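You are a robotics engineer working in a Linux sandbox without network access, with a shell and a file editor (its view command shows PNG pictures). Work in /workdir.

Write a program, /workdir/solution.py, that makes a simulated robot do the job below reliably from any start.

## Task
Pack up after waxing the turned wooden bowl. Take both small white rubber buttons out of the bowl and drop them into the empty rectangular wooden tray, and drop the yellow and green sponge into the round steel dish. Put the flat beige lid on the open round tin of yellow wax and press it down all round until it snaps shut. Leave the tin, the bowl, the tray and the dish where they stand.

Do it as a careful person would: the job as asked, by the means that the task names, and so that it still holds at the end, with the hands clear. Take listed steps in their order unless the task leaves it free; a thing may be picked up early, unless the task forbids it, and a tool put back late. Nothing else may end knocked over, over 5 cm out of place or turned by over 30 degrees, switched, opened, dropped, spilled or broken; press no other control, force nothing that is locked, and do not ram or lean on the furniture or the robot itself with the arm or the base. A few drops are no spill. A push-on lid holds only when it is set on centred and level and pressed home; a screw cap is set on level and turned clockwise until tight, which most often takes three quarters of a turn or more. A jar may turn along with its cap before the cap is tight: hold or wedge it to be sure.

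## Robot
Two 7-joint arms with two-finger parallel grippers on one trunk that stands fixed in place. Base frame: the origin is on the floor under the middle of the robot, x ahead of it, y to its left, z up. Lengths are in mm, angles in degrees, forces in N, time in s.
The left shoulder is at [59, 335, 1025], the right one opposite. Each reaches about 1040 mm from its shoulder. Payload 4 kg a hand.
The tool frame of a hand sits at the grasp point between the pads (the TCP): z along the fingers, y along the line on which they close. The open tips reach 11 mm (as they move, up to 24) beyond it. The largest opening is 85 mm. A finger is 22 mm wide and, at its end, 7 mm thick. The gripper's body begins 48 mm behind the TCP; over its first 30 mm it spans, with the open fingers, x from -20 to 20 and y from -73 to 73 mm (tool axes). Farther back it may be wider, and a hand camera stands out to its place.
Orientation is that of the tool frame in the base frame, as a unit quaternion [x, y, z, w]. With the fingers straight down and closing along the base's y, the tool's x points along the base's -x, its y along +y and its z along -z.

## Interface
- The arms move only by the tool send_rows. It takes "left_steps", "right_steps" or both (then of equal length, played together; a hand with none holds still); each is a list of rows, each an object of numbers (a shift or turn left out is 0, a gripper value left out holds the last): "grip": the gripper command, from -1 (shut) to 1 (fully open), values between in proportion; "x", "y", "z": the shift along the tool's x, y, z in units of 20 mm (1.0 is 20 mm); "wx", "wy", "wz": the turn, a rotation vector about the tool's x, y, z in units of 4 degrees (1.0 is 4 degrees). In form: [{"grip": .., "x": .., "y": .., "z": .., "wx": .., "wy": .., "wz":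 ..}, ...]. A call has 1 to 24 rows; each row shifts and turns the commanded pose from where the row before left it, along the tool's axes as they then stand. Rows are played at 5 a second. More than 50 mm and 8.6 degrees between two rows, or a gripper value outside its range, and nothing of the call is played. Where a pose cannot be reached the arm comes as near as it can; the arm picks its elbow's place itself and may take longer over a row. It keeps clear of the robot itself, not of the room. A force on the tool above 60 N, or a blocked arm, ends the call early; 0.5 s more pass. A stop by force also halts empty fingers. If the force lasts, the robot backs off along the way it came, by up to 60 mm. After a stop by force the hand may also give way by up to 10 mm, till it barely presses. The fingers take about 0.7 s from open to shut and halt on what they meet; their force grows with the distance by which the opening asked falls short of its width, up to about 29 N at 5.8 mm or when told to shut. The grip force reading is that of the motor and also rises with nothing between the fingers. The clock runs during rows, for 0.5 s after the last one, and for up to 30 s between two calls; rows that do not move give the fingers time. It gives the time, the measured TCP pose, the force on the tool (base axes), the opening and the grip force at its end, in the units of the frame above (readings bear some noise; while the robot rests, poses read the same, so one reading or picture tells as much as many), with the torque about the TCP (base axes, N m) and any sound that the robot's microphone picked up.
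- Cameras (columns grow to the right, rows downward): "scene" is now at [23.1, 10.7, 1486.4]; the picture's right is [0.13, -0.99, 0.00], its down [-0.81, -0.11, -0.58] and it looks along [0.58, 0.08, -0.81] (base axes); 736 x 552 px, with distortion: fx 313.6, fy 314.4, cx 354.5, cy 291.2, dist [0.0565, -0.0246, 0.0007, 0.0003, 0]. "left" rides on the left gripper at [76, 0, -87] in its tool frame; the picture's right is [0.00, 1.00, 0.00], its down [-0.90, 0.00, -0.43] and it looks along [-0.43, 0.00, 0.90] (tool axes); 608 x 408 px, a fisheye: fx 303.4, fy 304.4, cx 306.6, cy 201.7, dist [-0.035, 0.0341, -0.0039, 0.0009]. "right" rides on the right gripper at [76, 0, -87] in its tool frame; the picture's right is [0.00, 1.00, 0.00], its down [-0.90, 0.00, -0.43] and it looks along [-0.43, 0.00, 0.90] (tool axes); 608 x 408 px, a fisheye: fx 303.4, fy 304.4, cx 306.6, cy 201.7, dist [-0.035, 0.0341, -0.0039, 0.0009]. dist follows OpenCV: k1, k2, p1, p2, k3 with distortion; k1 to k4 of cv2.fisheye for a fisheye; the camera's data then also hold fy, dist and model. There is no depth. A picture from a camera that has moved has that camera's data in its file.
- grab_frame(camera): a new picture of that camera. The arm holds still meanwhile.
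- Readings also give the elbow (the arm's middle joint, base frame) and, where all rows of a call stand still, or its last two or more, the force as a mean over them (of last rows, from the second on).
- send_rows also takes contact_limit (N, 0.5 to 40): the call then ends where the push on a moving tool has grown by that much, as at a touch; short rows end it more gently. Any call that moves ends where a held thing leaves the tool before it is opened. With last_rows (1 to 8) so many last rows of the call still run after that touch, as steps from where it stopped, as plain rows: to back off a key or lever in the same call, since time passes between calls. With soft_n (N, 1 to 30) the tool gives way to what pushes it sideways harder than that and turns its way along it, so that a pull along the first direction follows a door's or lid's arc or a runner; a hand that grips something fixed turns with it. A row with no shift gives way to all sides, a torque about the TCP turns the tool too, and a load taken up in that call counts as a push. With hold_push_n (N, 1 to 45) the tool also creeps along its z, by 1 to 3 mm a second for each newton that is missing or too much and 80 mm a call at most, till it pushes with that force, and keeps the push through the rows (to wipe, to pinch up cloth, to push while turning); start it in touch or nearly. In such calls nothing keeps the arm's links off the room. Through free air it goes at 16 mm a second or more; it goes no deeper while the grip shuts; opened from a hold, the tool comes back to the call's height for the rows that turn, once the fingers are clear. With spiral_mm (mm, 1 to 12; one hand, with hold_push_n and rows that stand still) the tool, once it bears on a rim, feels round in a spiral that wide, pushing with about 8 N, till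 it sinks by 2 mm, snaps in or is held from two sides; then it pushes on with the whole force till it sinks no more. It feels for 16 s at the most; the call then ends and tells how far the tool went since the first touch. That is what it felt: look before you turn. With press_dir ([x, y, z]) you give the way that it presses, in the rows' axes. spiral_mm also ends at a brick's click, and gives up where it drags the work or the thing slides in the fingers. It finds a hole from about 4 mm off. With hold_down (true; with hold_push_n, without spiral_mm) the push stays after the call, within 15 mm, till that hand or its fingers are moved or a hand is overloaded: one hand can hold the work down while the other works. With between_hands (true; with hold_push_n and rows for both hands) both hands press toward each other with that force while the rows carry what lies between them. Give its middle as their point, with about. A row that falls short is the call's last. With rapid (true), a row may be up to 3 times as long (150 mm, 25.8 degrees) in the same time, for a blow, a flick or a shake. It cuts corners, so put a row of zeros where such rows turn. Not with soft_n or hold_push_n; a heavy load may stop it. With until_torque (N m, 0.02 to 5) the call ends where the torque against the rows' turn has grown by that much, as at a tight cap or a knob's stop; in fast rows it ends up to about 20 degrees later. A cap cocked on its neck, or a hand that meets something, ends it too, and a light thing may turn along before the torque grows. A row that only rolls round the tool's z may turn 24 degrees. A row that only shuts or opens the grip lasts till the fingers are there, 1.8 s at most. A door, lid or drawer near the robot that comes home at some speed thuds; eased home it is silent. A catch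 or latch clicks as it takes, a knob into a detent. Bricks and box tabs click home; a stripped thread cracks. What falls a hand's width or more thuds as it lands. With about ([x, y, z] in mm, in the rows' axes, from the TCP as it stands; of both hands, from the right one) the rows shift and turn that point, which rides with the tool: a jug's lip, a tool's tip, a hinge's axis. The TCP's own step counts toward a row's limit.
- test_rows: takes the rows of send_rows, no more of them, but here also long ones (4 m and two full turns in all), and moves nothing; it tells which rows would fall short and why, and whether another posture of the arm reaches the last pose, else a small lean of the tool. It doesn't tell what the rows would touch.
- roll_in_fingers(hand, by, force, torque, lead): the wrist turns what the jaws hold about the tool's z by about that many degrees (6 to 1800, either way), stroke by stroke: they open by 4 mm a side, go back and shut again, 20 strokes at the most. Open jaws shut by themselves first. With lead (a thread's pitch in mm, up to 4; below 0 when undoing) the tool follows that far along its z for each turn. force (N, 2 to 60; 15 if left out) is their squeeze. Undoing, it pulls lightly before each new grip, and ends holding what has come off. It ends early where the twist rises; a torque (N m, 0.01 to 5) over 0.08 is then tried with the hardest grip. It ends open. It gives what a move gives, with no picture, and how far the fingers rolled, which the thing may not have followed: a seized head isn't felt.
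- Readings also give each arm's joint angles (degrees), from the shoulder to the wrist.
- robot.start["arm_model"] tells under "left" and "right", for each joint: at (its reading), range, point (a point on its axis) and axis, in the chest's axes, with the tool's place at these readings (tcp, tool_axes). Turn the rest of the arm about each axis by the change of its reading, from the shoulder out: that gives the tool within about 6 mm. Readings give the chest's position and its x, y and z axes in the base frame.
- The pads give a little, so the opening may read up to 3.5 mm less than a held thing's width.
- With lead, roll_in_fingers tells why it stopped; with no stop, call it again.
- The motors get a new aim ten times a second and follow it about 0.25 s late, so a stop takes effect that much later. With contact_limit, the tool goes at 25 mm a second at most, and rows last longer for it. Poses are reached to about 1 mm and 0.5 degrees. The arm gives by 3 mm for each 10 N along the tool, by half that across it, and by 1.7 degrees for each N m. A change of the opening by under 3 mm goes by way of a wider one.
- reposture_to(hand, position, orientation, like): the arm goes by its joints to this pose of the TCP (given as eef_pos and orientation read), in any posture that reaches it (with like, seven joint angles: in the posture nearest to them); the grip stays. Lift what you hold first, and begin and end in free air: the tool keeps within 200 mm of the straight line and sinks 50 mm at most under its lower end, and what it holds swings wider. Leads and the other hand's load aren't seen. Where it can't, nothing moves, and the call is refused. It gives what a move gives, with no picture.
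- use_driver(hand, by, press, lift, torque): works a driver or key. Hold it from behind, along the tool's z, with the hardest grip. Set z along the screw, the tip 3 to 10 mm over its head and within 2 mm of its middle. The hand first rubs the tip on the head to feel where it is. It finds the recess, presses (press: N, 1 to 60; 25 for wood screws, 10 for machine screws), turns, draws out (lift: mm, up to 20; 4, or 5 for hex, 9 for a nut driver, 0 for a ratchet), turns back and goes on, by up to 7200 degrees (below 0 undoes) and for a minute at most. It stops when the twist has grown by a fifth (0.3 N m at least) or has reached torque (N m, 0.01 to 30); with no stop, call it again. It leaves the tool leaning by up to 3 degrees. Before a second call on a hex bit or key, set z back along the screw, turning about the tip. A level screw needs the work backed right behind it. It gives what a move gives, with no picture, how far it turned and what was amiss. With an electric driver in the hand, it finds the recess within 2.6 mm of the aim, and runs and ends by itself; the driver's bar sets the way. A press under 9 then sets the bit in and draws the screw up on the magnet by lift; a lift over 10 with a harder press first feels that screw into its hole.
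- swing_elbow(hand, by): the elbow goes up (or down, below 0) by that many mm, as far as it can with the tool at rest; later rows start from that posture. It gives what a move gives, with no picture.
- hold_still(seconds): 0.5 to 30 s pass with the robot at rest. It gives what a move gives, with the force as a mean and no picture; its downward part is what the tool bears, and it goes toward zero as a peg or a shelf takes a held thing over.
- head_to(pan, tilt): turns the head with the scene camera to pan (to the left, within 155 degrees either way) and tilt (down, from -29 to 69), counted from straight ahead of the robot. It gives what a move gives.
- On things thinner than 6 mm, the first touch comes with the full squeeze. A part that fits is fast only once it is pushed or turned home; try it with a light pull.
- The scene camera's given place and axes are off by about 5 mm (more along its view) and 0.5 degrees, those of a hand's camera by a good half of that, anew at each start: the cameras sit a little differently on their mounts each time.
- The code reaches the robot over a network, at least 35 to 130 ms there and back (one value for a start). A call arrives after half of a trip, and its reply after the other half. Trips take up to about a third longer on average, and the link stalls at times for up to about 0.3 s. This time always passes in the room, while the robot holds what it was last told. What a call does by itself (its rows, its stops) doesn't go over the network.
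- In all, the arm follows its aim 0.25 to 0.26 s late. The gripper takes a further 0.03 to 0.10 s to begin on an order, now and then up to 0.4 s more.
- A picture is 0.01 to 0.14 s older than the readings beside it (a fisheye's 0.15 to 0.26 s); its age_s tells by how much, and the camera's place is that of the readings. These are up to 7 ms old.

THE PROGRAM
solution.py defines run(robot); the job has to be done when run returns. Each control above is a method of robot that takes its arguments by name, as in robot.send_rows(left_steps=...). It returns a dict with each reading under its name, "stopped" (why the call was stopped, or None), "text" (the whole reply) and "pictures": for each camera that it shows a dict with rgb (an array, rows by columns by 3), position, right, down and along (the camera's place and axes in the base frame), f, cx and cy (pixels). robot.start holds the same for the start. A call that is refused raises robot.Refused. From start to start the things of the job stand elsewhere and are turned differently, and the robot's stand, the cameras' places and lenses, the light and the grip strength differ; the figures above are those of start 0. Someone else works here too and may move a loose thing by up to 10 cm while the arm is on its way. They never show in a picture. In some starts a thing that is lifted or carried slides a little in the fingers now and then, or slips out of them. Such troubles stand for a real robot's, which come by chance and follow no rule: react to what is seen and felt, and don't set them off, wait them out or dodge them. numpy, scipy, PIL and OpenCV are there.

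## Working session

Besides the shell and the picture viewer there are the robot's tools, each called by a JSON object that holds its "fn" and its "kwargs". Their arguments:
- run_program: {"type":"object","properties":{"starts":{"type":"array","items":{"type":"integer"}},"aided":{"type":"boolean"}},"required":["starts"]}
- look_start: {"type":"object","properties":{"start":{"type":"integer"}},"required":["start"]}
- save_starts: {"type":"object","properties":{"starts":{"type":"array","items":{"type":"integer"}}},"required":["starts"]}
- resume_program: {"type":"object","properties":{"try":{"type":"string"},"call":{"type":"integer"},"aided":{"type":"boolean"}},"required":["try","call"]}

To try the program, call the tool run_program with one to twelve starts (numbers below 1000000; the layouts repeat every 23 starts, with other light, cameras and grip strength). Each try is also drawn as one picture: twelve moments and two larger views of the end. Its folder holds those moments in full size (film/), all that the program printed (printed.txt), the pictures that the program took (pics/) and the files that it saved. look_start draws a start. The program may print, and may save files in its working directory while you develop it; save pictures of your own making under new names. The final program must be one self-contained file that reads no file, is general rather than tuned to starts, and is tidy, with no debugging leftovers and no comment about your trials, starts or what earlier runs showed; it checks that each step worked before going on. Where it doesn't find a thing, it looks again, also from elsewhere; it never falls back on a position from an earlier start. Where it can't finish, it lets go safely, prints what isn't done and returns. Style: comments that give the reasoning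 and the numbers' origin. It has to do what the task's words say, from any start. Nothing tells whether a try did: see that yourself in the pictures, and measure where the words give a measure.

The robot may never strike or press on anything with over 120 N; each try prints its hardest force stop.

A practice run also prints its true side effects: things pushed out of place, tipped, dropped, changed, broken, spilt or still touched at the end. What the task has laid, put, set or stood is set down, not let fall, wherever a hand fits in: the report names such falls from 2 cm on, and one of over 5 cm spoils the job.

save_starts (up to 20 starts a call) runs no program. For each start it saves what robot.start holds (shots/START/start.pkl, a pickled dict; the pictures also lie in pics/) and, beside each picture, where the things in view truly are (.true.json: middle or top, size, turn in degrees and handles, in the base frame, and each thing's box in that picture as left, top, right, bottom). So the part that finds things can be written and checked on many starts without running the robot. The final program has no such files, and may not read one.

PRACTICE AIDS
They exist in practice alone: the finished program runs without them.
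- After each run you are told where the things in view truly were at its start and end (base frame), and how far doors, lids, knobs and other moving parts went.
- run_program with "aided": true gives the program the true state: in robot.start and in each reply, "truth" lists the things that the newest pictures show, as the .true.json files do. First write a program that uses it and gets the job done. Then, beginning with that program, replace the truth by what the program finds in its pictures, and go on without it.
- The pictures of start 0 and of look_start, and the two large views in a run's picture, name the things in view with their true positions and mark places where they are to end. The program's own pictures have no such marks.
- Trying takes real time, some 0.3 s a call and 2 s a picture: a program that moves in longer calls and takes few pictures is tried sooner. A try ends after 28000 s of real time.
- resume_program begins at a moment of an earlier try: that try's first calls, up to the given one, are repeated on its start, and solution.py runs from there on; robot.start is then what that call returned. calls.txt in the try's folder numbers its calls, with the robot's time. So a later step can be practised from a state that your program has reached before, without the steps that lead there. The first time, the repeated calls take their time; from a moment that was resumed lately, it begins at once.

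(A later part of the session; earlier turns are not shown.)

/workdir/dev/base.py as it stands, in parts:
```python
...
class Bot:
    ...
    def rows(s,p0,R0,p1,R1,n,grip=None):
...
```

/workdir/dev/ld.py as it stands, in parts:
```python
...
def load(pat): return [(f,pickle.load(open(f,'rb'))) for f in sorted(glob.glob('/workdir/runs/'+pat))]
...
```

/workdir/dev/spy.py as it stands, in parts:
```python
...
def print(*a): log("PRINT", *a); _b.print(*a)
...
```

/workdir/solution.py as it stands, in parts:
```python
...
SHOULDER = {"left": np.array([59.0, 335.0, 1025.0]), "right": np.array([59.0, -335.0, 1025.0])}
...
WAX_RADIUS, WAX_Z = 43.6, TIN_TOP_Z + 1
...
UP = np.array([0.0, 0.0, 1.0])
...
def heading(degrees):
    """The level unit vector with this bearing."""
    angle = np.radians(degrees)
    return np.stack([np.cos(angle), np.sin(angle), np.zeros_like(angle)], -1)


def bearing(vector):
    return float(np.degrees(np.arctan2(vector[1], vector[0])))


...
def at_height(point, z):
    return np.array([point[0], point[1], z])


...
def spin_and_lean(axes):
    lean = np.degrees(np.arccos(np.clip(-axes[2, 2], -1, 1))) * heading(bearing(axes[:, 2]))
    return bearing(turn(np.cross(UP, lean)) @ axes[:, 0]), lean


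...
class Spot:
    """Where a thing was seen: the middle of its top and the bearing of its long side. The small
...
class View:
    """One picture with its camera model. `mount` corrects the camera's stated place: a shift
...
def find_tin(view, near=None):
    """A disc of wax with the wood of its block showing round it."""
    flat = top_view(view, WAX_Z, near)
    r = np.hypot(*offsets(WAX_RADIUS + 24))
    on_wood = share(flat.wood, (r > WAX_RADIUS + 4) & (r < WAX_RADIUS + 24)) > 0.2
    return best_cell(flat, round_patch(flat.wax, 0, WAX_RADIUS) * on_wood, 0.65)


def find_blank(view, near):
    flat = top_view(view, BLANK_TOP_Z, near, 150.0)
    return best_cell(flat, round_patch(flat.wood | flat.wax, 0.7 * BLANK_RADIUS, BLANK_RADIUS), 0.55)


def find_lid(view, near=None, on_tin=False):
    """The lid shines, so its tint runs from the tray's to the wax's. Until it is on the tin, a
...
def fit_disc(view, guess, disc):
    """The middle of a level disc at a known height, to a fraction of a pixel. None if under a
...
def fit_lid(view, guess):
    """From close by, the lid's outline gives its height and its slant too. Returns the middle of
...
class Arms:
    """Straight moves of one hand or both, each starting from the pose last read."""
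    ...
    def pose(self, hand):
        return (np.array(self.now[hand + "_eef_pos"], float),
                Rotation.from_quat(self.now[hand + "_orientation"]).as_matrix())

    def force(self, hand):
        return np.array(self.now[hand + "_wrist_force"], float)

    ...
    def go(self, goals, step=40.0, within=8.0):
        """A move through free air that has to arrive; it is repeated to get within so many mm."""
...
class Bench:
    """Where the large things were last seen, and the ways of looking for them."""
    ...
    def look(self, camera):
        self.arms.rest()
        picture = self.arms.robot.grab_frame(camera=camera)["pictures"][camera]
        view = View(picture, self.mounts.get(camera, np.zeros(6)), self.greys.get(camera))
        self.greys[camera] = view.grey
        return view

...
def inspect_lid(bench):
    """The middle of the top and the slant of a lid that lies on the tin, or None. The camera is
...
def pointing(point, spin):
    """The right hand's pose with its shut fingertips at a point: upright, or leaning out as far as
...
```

View /workdir/view/ends.png

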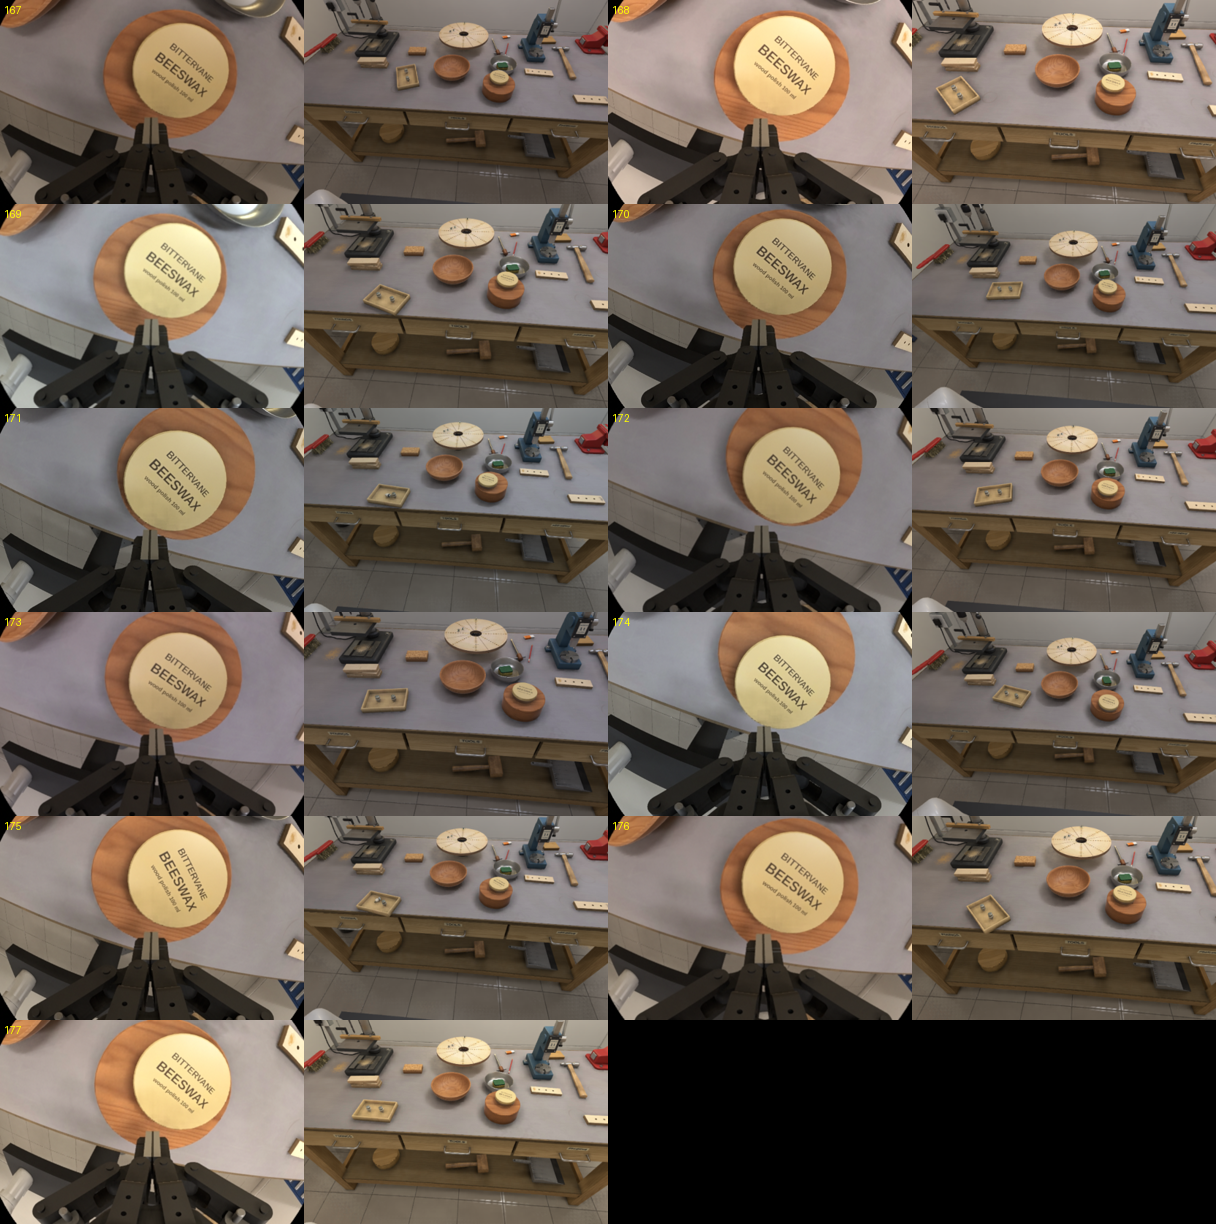

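```bash
cd /workdir && python3 - <<'E'
from PIL import Image, ImageDraw
r="runs/050_start175/pics/"
names=["178_right","181_right","191_right","202_right","219_left","225_right","228_right","239_right","251_right","290_right"]
W,H=405,272
s=Image.new("RGB",(3*W,4*H))
for i,n in enumerate(names):
    a=Image.open(r+n+".png").convert("RGB").resize((W,H)); ImageDraw.Draw(a).text((4,4),n,fill=(255,255,0)); s.paste(a,((i%3)*W,(i//3)*H))
s.save("view/s175.png")
E
python3 - <<'E'
import sys, json, glob, numpy as np, importlib.util
from PIL import Image
spec = importlib.util.spec_from_file_location("s", "/workdir/solution.py"); s = importlib.util.module_from_spec(spec); sys.modules["s"]=s; spec.loader.exec_module(s)
r="/workdir/runs/050_start175/pics/"
def view(n):
    j=json.load(open(r+n+".json")); j["rgb"]=np.array(Image.open(r+n+".png").convert("RGB")); return j
print(view("178_right").keys())
for n in ["012_left","117_right","178_right","219_left"]:
    try:
        v=s.View(view(n)); t=s.find_tin(v,np.array([700,-111,939.])); print(n, None if t is None else s.fit_disc(v,t.at,s.WAX_DISC))
    except Exception as e: print(n,e)
for n in ["225_right","228_right","239_right","251_right","290_right"]:
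    try:
        v=s.View(view(n)); t=s.find_lid(v,np.array([695,-111,942.]),on_tin=True); f=s.fit_lid(v,(t.at if t else np.array([700,-111,950.]))+2*s.UP); print(n, f and (f[0].round(1), np.degrees(np.linalg.norm(f[1])).round(1), round(s.bearing(f[1]))))
    except Exception as e: print(n,e)
E
```

```text
dict_keys(['position', 'right', 'down', 'along', 'f', 'cx', 'cy', 'fy', 'dist', 'model', 'age_s', 'rgb'])
012_left [ 699.84822052 -110.75306228  939.        ]
117_right [ 702.52904599 -109.78558034  939.        ]
178_right [ 702.07165306 -109.70090227  939.        ]
219_left None
225_right (array([ 699.6, -111.4,  955.5]), np.float64(0.5), 111)
228_right (array([ 699.4, -109.5,  952.3]), np.float64(1.1), 109)
239_right (array([ 698.2, -107.3,  946.9]), np.float64(4.8), -41)
251_right (array([ 701.2, -110.2,  944. ]), np.float64(0.6), -58)
290_right (array([ 690.1, -109.3,  942.8]), np.float64(0.6), -84)
```

View /workdir/view/s175.png

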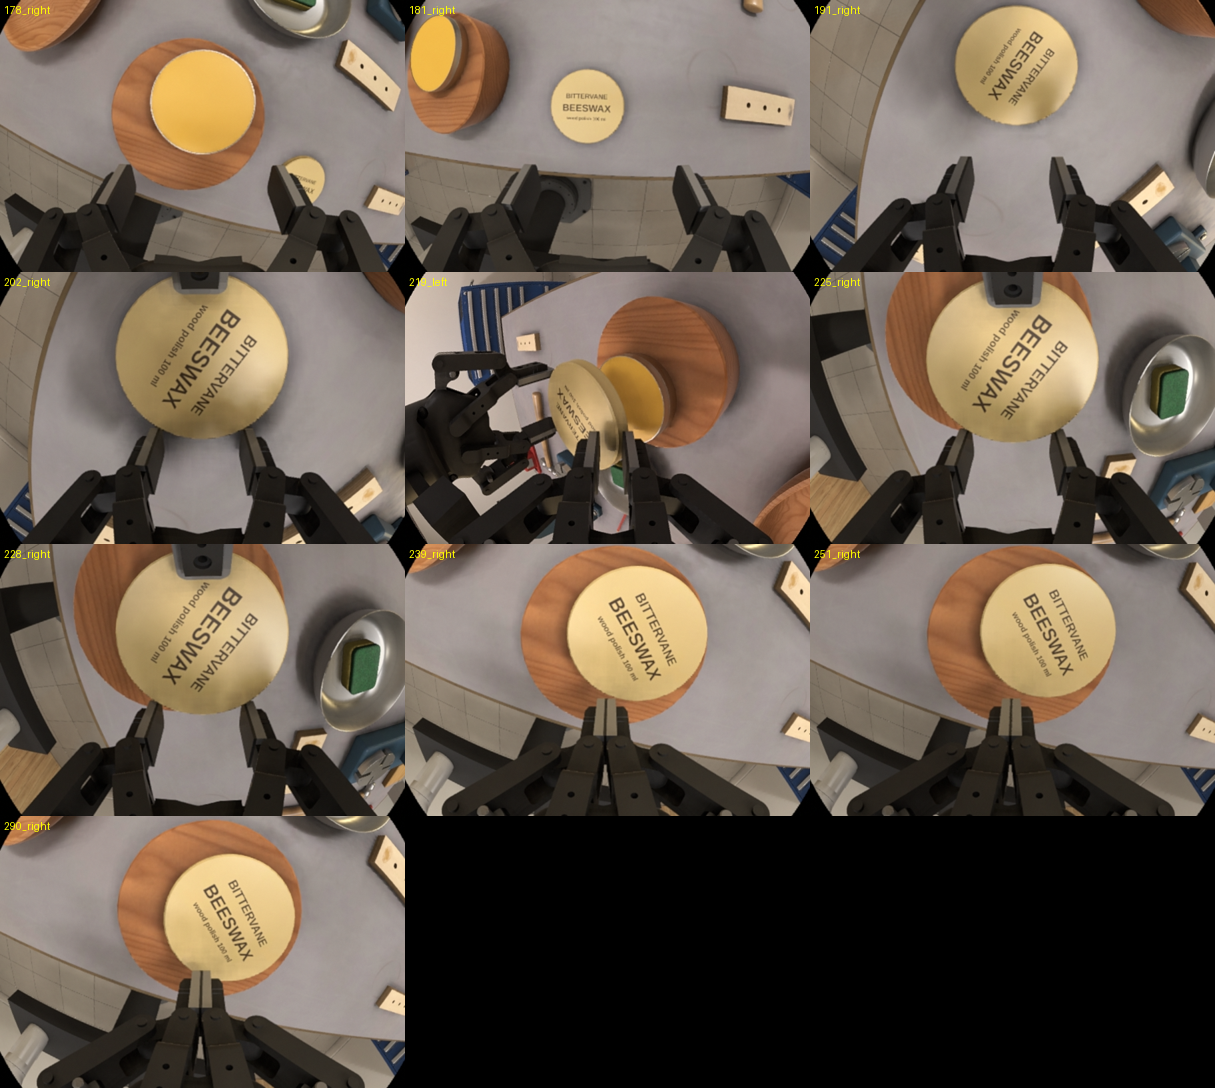

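```bash
cd /workdir && sed -n 205,260p runs/050_start175/calls.txt; cat mk.sh; ls src dev; grep -n "def press_lid" -A16 src/*.py | head -40
```

```text
205 304.8 s hold_still
206 304.9 s grab_frame
207 307.4 s send_rows
208 309.2 s send_rows
209 311.0 s send_rows
210 312.2 s send_rows
211 313.4 s send_rows
212 314.1 s send_rows
213 314.9 s send_rows
214 317.3 s send_rows
215 318.1 s send_rows
216 319.2 s hold_still
217 319.2 s grab_frame
218 320.7 s send_rows
219 323.7 s send_rows
220 325.1 s send_rows
221 326.3 s send_rows
222 327.2 s send_rows
223 328.4 s send_rows
224 331.3 s send_rows
225 332.8 s send_rows
226 334.2 s send_rows
227 335.4 s send_rows
228 338.4 s send_rows
229 339.8 s send_rows
230 341.1 s send_rows
231 342.0 s send_rows
232 343.2 s send_rows
233 346.2 s send_rows
234 347.8 s send_rows
235 349.2 s send_rows
236 350.4 s send_rows
237 353.4 s send_rows
238 354.7 s send_rows
239 356.1 s send_rows
240 357.3 s send_rows
241 360.3 s send_rows
242 361.7 s send_rows
243 363.1 s send_rows
244 364.2 s send_rows
245 367.2 s send_rows
246 368.6 s send_rows
247 370.0 s send_rows
248 370.8 s send_rows
249 372.0 s send_rows
250 373.0 s send_rows
251 373.8 s send_rows
252 374.9 s hold_still
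253 374.9 s grab_frame
254 375.8 s send_rows
255 376.6 s send_rows
256 377.5 s send_rows
257 378.6 s hold_still
258 378.7 s grab_frame
259 379.9 s send_rows
260 384.1 s reposture_to
#!/bin/sh
cd /workdir && cat src/*.py dev/spy.py > solution.py && python3 -c "import ast;ast.parse(open('solution.py').read())" && wc -l solution.py
dev:
base.py
cam.py
e1.py
e10.py
e11.py
e2.py
e3.py
e4.py
e5.py
e6.py
e7.py
e8.py
e9.py
endview.py
g_lid_old.py
hand_reg.py
inj.py
inj2.py
ld.py
mont.py
motion.py
p30.py
p31.py
p32.py
p33.py
p34.py
p35.py
reg.py
scene_reg.py
show.py
sol_029.py
spy.py
sub.py
t1.py
t10.py
t11.py
t12.py
t13.py
t14.py
t2.py
t20.py
t21.py
t22.py
t23.py
t24.py
t25.py
t26.py
t3.py
t30.py
t31.py
t32.py
t4.py
t5.py
t6.py
t7.py
t8.py
t9.py
tab.py
tray1.py

src:
a_head.py
b_vision.py
c_motion.py
d_plan.py
e_bench.py
f_small.py
g_lid.py
z_run.py
src/g_lid.py:277:def press_lid(arms, top, force):
src/g_lid.py-278-    """Presses with the shut fingers at six places round the lid, across and across as one does
src/g_lid.py-279-    up a wheel, and then in its middle. 28 mm out, the fingers stay over the tin's foot."""
src/g_lid.py-280-    front = bearing(top - SHOULDER["right"])
src/g_lid.py-281-    for offset in [*(28.0 * heading(np.array([0.0, 180.0, 60.0, 240.0, 120.0, 300.0]))), 0 * UP]:
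src/g_lid.py-282-        over, axes = pointing(top + offset + 12 * UP, front)
src/g_lid.py-283-        arms.go({"right": (over, axes)}, step=20.0)
src/g_lid.py-284-        arms.send({"right": [{"z": 0.2}] * 2 + [{"z": 0.0}] * 10}, hold_push_n=force)
src/g_lid.py-285-        log("  press", arms.pose("right")[0] - (0, 0, 23.8), arms.force("right"), arms.heard)
src/g_lid.py-286-        # The arm has given by some 10 mm, and would drag the tin if it moved on too soon.
src/g_lid.py-287-        arms.go({"right": (over, axes)}, step=4.0, within=3.0)
src/g_lid.py-288-
src/g_lid.py-289-
src/g_lid.py-290-def close_tin(bench):
src/g_lid.py-291-    """Puts the lid on, and presses until it has been heard to snap and is seen to lie flat."""
src/g_lid.py-292-    arms = bench.arms
src/g_lid.py-293-    arms.park("left")
```

```bash
cd /workdir && cat dev/spy.py; cat > dev/p40.py <<'E'


def run(robot):
    arms = Arms(robot)
    bench = Bench(arms)
    top = np.array([701.2, -110.2, 943.0])
    def show(tag):
        p, a = arms.pose("right")
        print(tag, (p + 23.8 * a[:, 2]).round(1), "lean", np.round(spin_and_lean(a)[1][:2], 1), "F", arms.force("right"), arms.now["stopped"], arms.heard)
    def see():
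        v = bench.look("right")
        t = find_blank(v, top)
        f = fit_lid(v, top)
        print("    lid", f and f[0].round(1))
        return f
    front = bearing(top - SHOULDER["right"])
    orig = arms.send
    def send(rows, **o):
        r = orig(rows, **o); show("   sent %d" % len(rows["right"])); return r
    arms.send = send
    for offset in [*(28.0 * heading(np.array([0.0, 180.0, 60.0, 240.0, 120.0, 300.0]))), 0 * UP]:
        over, axes = pointing(top + offset + 12 * UP, front)
        print("aim", (top + offset + 12 * UP).round(1))
        arms.go({"right": (over, axes)}, step=20.0)
        arms.send({"right": [{"z": 0.2}] * 2 + [{"z": 0.0}] * 10}, hold_push_n=18.0)
        arms.go({"right": (over, axes)}, step=4.0, within=3.0)
        see()
E
cat bak/final_candidate3.py dev/p40.py > solution.py
```

```text
# ---- dev only ----
import pickle as _pk
np.set_printoptions(precision=1, suppress=True, linewidth=220)
_S = {"clock": 0.0}
import builtins as _b, io as _io
def log(*a):
    o = _io.StringIO(); _b.print(f"[{_S['clock']:.0f}#{_S.get('calls', 0)}]", *[round(float(x), 2) if isinstance(x, float) else x for x in a], file=o)
    open("log.txt", "a").write(o.getvalue().replace("array", "").replace(".0,", ",").replace(".0]", "]"))
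def print(*a): log("PRINT", *a); _b.print(*a)
def T(name):
    return [(t["centre"], t.get("tilt")) for t in _S.get("truth", []) if name in t["name"]]
class _Spy:
    def __init__(s, r):
        s.r = r; s.start = r.start; s.Refused = r.Refused; s.T = {}; s.n = 0; s.last = r.start; s.calls = 0; s.see(r.start)
    def see(s, rep):
        if rep.get("clock") is not None: _S["clock"] = rep["clock"]; s.last = rep
        if rep.get("stopped") and "as much as was asked" not in rep["stopped"]: log("STOP", s.calls, rep["stopped"][:200])
        for l in rep["text"].split("\n"):
            if l.startswith("heard") or "out of reach" in l: log("NOTE", s.calls, l[:200])
        if rep.get("truth"): _S["truth"] = rep["truth"]
        for t in rep.get("truth") or []:
            k = t["name"]
            if k in ("tin of beeswax polish", "wax tin lid", "button tray", "waxing sponge", "steel parts dish", "turned cherry bowl", "cherry bowl blank"):
                c = np.array(t["centre"])
                if k in s.T and np.linalg.norm(s.T[k][0] - c) > 4 and max(s.T[k][0][2], c[2]) - min(s.T[k][0][2], c[2]) < 2.5:
                    log("MOVED", k, s.T[k][0], "->", c, "since", s.T[k][1], "hands", [int(np.linalg.norm(np.array(s.last[h + "_eef_pos"]) - s.T[k][0])) for h in HANDS])
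                if rep.get("pictures"): s.T[k] = (c, _S["clock"])
    def __getattr__(s, name):
        def call(**kw):
            rep = getattr(s.r, name)(**kw); s.calls += 1; _S["calls"] = s.calls
            if name != "grab_frame": rep = dict(rep); rep["truth"] = None
            s.see(rep)
            if name == "grab_frame":
                cam = kw["camera"]; pic = dict(rep["pictures"][cam]); pic["truth"] = rep.get("truth") or []; pic["cam"] = cam
                pic["now"] = {k: v for k, v in s.last.items() if k not in ("pictures", "truth")}
                _pk.dump(pic, open(f"snap_{s.calls:03d}_{cam}.pkl", "wb"))
            return rep
        return call
_run = run
def run(robot): _run(_Spy(robot))
```

{"fn": "resume_program", "kwargs": {"try": "050_start175", "call": 217}}

```text
start 175: the program ran to its end; ended at 376 s after 42 calls; force stops 0; side effects: none; picture: runs/051_start175/film.png
truly, at the start (base frame, mm): tin of beeswax polish middle [702.0, -111.0, 927.0], turned -176.0 degrees; rubber gripping button middle [778.0, 180.0, 874.0], turned -90.0 degrees; button tray middle [584.0, 462.0, 863.0], turned 78.0 degrees; rubber gripping button middle [822.0, 180.0, 874.0], turned -90.0 degrees; waxing sponge middle [800.0, 132.0, 870.0]; steel parts dish middle [887.0, -175.0, 873.0], turned -2.0 degrees; wax tin lid middle [630.0, -290.0, 855.0], turned -90.0 degrees; cherry bowl blank middle [680.0, -100.0, 882.0], turned -90.0 degrees; turned cherry bowl middle [800.0, 150.0, 882.0], turned -90.0 degrees
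truly, at the end (base frame, mm): tin of beeswax polish middle [700.0, -113.0, 927.0], turned -175.0 degrees; rubber gripping button middle [576.0, 431.0, 872.0], turned -6.0 degrees; button tray middle [584.0, 462.0, 863.0], turned 78.0 degrees; rubber gripping button middle [589.0, 472.0, 864.0], turned 13.0 degrees; waxing sponge middle [887.0, -175.0, 867.0]; steel parts dish middle [887.0, -175.0, 873.0], turned -2.0 degrees; wax tin lid middle [700.0, -113.0, 936.0], turned -132.0 degrees; cherry bowl blank middle [680.0, -100.0, 882.0], turned -90.0 degrees; turned cherry bowl middle [800.0, 150.0, 882.0], turned -90.0 degrees; drilled plywood strip middle [835.0, -350.0, 858.0], turned -94.0 degrees; tool drawer middle [729.0, 100.0, 719.0], slid to 0.0 (shut 0.0, open 330.0); long chuck key middle [1096.0, -123.0, 859.0], turned -82.0 degrees; fourth plywood jaw middle [1060.0, 13.0, 935.0], slid to -0.0 (shut 0.0, open 18.0); slotted anvil plate middle [985.0, -361.0, 898.0], turned to 0.0 degrees (shut 0.0, open 270.0); pencil middle [1070.0, -200.0, 854.0], turned -15.0 degrees; press ram middle [999.0, -360.0, 1054.0], slid to 0.0 (shut 0.0, open 29.0)
truly, parts that move: tool drawer slides from 0 (shut) to 330 (open) mm: 0 at the start, 0 to 0 on the way, 0 at the end; press ram slides from 0 (shut) to 29 (open) mm: 0 at the start, 0 to 0 on the way, 0 at the end; fourth plywood jaw slides from 0 (shut) to 18 (open) mm: -0 at the start, -0 to -0 on the way, -0 at the end; third plywood jaw slides from 0 (shut) to 18 (open) mm: 0 at the start, 0 to 0 on the way, 0 at the end; fixings drawer slides from 0 (shut) to 330 (open) mm: 0 at the start, 0 to 0 on the way, 0 at the end; second plywood jaw slides from 0 (shut) to 18 (open) mm: 0 at the start, 0 to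 0 on the way, 0 at the end; first plywood jaw slides from 0 (shut) to 18 (open) mm: 0 at the start, 0 to 0 on the way, 0 at the end; slotted anvil plate turns from 0 (shut) to 270 (open) degrees: 0 at the start, 0 to 0 on the way, 0 at the end
   lid [ 700.7 -110.2  942.2]
aim [ 673.2 -110.2  955. ]
   sent 3 [ 670.5 -110.8  956.3] lean [0.1 0.1] F [-0.3  0.3 -0.5] None {'heard', 'snap'}
   sent 12 [ 671.1 -110.5  940.6] lean [0.5 0.3] F [-5.  -2.4 19.2] None {'heard', 'snap'}
   sent 4 [ 673.1 -110.1  941.3] lean [-0.5 -0.2] F [-1.5 -0.1  2.1] None {'heard', 'snap'}
   sent 4 [ 673.3 -110.5  953.4] lean [-0.1 -0.2] F [-0.1  0.2 -0.7] None {'heard', 'snap'}
    lid [ 701.5 -109.5  942.5]
aim [715.2 -86.  955. ]
   sent 3 [715.4 -85.2 955.5] lean [7.7 2.9] F [ 0.  -0.2  0.7] None {'heard', 'snap'}
   sent 12 [718.2 -83.4 942.1] lean [7.8 3.2] F [-5.9 -2.1 16.4] None {'heard', 'snap'}
   sent 4 [716.6 -86.1 942.4] lean [7.4 2.5] F [0.7 0.7 1.8] None {'heard', 'snap'}
   sent 4 [714.8 -85.8 953.3] lean [7.3 2.9] F [-0.7 -0.2 -0.1] None {'heard', 'snap'}
    lid [ 703.  -109.8  941.8]
aim [ 687.2 -134.4  955. ]
   sent 3 [ 687.6 -136.3  955.3] lean [2.1 0.7] F [0.8 0.9 0.7] None {'heard', 'snap'}
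   sent 12 [ 688.8 -135.2  940.8] lean [2.5 0.9] F [-3.8 -0.9 17.6] None {'heard', 'snap'}
   sent 4 [ 688.2 -135.4  941.3] lean [1.2 0.3] F [ 0.3 -0.8  1. ] None {'heard', 'snap'}
   sent 4 [ 686.7 -134.2  954.4] lean [1.9 0.4] F [ 0.  -0.4  0.5] None {'heard', 'snap'}
    lid [ 702.  -110.5  942.3]
aim [687.2 -86.  955. ]
   sent 3 [686.  -84.6 955.1] lean [4.1 1.5] F [-0.7 -0.2  0. ] None {'heard', 'snap'}
   sent 12 [688.2 -83.6 941.4] lean [4.4 1.8] F [-4.4 -2.6 19.1] None {'heard', 'snap'}
   sent 4 [687.2 -85.2 941.8] lean [3.5 1.4] F [0.4 1.4 2.2] None {'heard', 'snap'}
   sent 4 [687.6 -86.7 953.9] lean [3.6 1.3] F [0.  0.2 0.8] None {'heard', 'snap'}
    lid [ 702.2 -109.9  941.4]
aim [ 715.2 -134.4  955. ]
   sent 3 [ 714.5 -135.3  956.2] lean [5.6 1.9] F [0.4 0.9 0. ] None {'heard', 'snap'}
   sent 12 [ 718.2 -135.3  941.7] lean [6.1 1.8] F [-3.6 -1.4 16.9] None {'heard', 'snap'}
   sent 4 [ 715.4 -134.8  942.2] lean [5.3 1.7] F [ 1.1 -0.5  2. ] None {'heard', 'snap'}
   sent 4 [ 715.9 -133.8  955.1] lean [5.6 1.8] F [-0.2  0.6  0.3] None {'heard', 'snap'}
    lid [ 702.7 -110.1  939.9]
aim [ 701.2 -110.2  955. ]
   sent 2 [ 701.8 -108.   955.5] lean [5.6 1.8] F [-0.8 -1.4 -0.5] None {'heard', 'snap'}
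   sent 12 [ 704.1 -107.6  941.6] lean [6.  1.8] F [-6.5 -1.4 17.1] None {'heard', 'snap'}
   sent 4 [ 702.5 -109.   942.1] lean [5.5 2.1] F [0.2 1.2 3.5] None {'heard', 'snap'}
   sent 4 [ 700.2 -111.1  953.7] lean [5.7 2. ] F [ 0.2 -0.2  0.2] None {'heard', 'snap'}
    lid [ 701.3 -110.7  942.6]
```

```bash
cd /workdir && cat > dev/p41.py <<'E'


def press_new(arms, top, force):
    front = bearing(top - SHOULDER["right"])
    for offset in [*(28.0 * heading(np.array([0.0, 180.0, 60.0, 240.0, 120.0, 300.0]))), 0 * UP]:
        over, axes = pointing(top + offset + 12 * UP, front)
        arms.go({"right": (over, axes)}, step=20.0)
        arms.send({"right": [{"z": 0.2}] * 2 + [{"z": 0.0}] * 10}, hold_push_n=force)
        arms.send({"right": [{"z": -0.2}] * 4})
        FS.append(arms.force("right")[2])
        arms.go({"right": (over, axes)}, step=4.0, within=3.0)

FS = []
def run(robot):
    arms = Arms(robot)
    bench = Bench(arms)
    bench.things["tin"] = Spot(np.array([701.2, -110.2, WAX_Z]))
    top = inspect_lid(bench)[0]
    for name, f in [("old", press_lid), ("new", press_new)] * 4:
        f(arms, at_height(top, 943.0), 18.0)
        bench.things["tin"] = Spot(at_height(top, WAX_Z))
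        new = inspect_lid(bench)[0]
        print(name, "shift", (new - top).round(1), "now", new.round(1), FS[-7:] if name == "new" else "")
        top = new
E
cat bak/final_candidate3.py dev/p41.py > solution.py
```

```text
(no output)
```

{"fn": "resume_program", "kwargs": {"try": "050_start175", "call": 217}}

```text
start 175: the program ran to its end; ended at 759 s after 287 calls; force stops 0; side effects: none; picture: runs/052_start175/film.png
truly, at the start (base frame, mm): tin of beeswax polish middle [702.0, -111.0, 927.0], turned -176.0 degrees; rubber gripping button middle [778.0, 180.0, 874.0], turned -90.0 degrees; button tray middle [584.0, 462.0, 863.0], turned 78.0 degrees; rubber gripping button middle [822.0, 180.0, 874.0], turned -90.0 degrees; waxing sponge middle [800.0, 132.0, 870.0]; steel parts dish middle [887.0, -175.0, 873.0], turned -2.0 degrees; wax tin lid middle [630.0, -290.0, 855.0], turned -90.0 degrees; cherry bowl blank middle [680.0, -100.0, 882.0], turned -90.0 degrees; turned cherry bowl middle [800.0, 150.0, 882.0], turned -90.0 degrees
truly, at the end (base frame, mm): tin of beeswax polish middle [696.0, -108.0, 927.0], turned -173.0 degrees; rubber gripping button middle [576.0, 431.0, 872.0], turned -6.0 degrees; button tray middle [584.0, 462.0, 863.0], turned 78.0 degrees; rubber gripping button middle [589.0, 472.0, 864.0], turned 13.0 degrees; waxing sponge middle [887.0, -175.0, 867.0]; steel parts dish middle [887.0, -175.0, 873.0], turned -2.0 degrees; wax tin lid middle [696.0, -108.0, 936.0], turned -131.0 degrees; cherry bowl blank middle [682.0, -99.0, 882.0], turned -90.0 degrees; turned cherry bowl middle [800.0, 150.0, 882.0], turned -90.0 degrees; drilled plywood strip middle [835.0, -350.0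, 858.0], turned -94.0 degrees; tool drawer middle [729.0, 100.0, 719.0], slid to 0.0 (shut 0.0, open 330.0); fourth plywood jaw middle [1060.0, 13.0, 935.0], slid to -0.0 (shut 0.0, open 18.0); third plywood jaw middle [1009.0, 135.0, 935.0], slid to 0.0 (shut 0.0, open 18.0); slotted anvil plate middle [985.0, -361.0, 898.0], turned to 0.0 degrees (shut 0.0, open 270.0); finishing drawer middle [729.0, -440.0, 719.0], slid to 0.0 (shut 0.0, open 330.0); press ram middle [999.0, -360.0, 1054.0], slid to 0.0 (shut 0.0, open 29.0)
truly, parts that move: tool drawer slides from 0 (shut) to 330 (open) mm: 0 at the start, 0 to 0 on the way, 0 at the end; fourth plywood jaw slides from 0 (shut) to 18 (open) mm: -0 at the start, -0 to -0 on the way, -0 at the end; slotted anvil plate turns from 0 (shut) to 270 (open) degrees: 0 at the start, 0 to 0 on the way, 0 at the end; third plywood jaw slides from 0 (shut) to 18 (open) mm: 0 at the start, 0 to 0 on the way, 0 at the end; finishing drawer slides from 0 (shut) to 330 (open) mm: 0 at the start, 0 to 0 on the way, 0 at the end; press ram slides from 0 (shut) to 29 (open) mm: 0 at the start, 0 to 0 on the way, 0 at the end
old shift [-9.7 -2.  -1.2] now [ 691.1 -112.9  942.8] 
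new shift [2.7 1.4 0.3] now [ 693.8 -111.5  943.1] [np.float64(2.9), np.float64(0.5), np.float64(-0.8), np.float64(-0.6), np.float64(1.6), np.float64(0.7), np.float64(1.2)]
old shift [-3.7 -1.9 -0.2] now [ 690.1 -113.4  942.9] 
new shift [ 2.1  1.9 -0. ] now [ 692.2 -111.5  942.9] [np.float64(-1.0), np.float64(-0.2), np.float64(0.3), np.float64(1.2), np.float64(-0.3), np.float64(-0.2), np.float64(0.2)]
old shift [0.4 1.5 0.1] now [ 692.6 -110.   943. ] 
new shift [2.4 0.4 0. ] now [ 695.  -109.6  943. ] [np.float64(2.9), np.float64(0.6), np.float64(0.4), np.float64(-0.1), np.float64(0.6), np.float64(0.9), np.float64(-0.3)]
old shift [0.4 2.2 0.1] now [ 695.4 -107.4  943.1] 
new shift [ 1.2  1.7 -0. ] now [ 696.6 -105.7  943. ] [np.float64(1.2), np.float64(-0.6), np.float64(0.8), np.float64(0.2), np.float64(-0.1), np.float64(-0.2), np.float64(0.0)]
```

```bash
cd /workdir && python3 - <<'E'
p="src/g_lid.py"
t=open(p).read()
old='''        # The arm has given by some 10 mm, and would drag the tin if it moved on too soon.
        arms.go({"right": (over, axes)}, step=4.0, within=3.0)
'''
new='''        # The arm has given by some 13 mm. It backs straight off by more than that first, as any
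        # sideways step under load would drag the tin.
        arms.send({"right": [{"z": -0.2}] * 4})
        arms.go({"right": (over, axes)}, step=4.0, within=3.0)
'''
print(t.count(old), t.count("backs straight off"))
if t.count(old)==1:
    open(p,"w").write(t.replace(old,new))
E
python3 mkfinal.py && cp solution.py bak/final_candidate4.py && md5sum solution.py && diff bak/final_candidate3.py solution.py
```

```text
1 0
unused def run
1413 lines
73b3376788a72e37da0d4dad31d04b4b  solution.py
1350c1350,1352
<         # The arm has given by some 10 mm, and would drag the tin if it moved on too soon.
---
>         # The arm has given by some 13 mm. It backs straight off by more than that first, as any
>         # sideways step under load would drag the tin.
>         arms.send({"right": [{"z": -0.2}] * 4})
```

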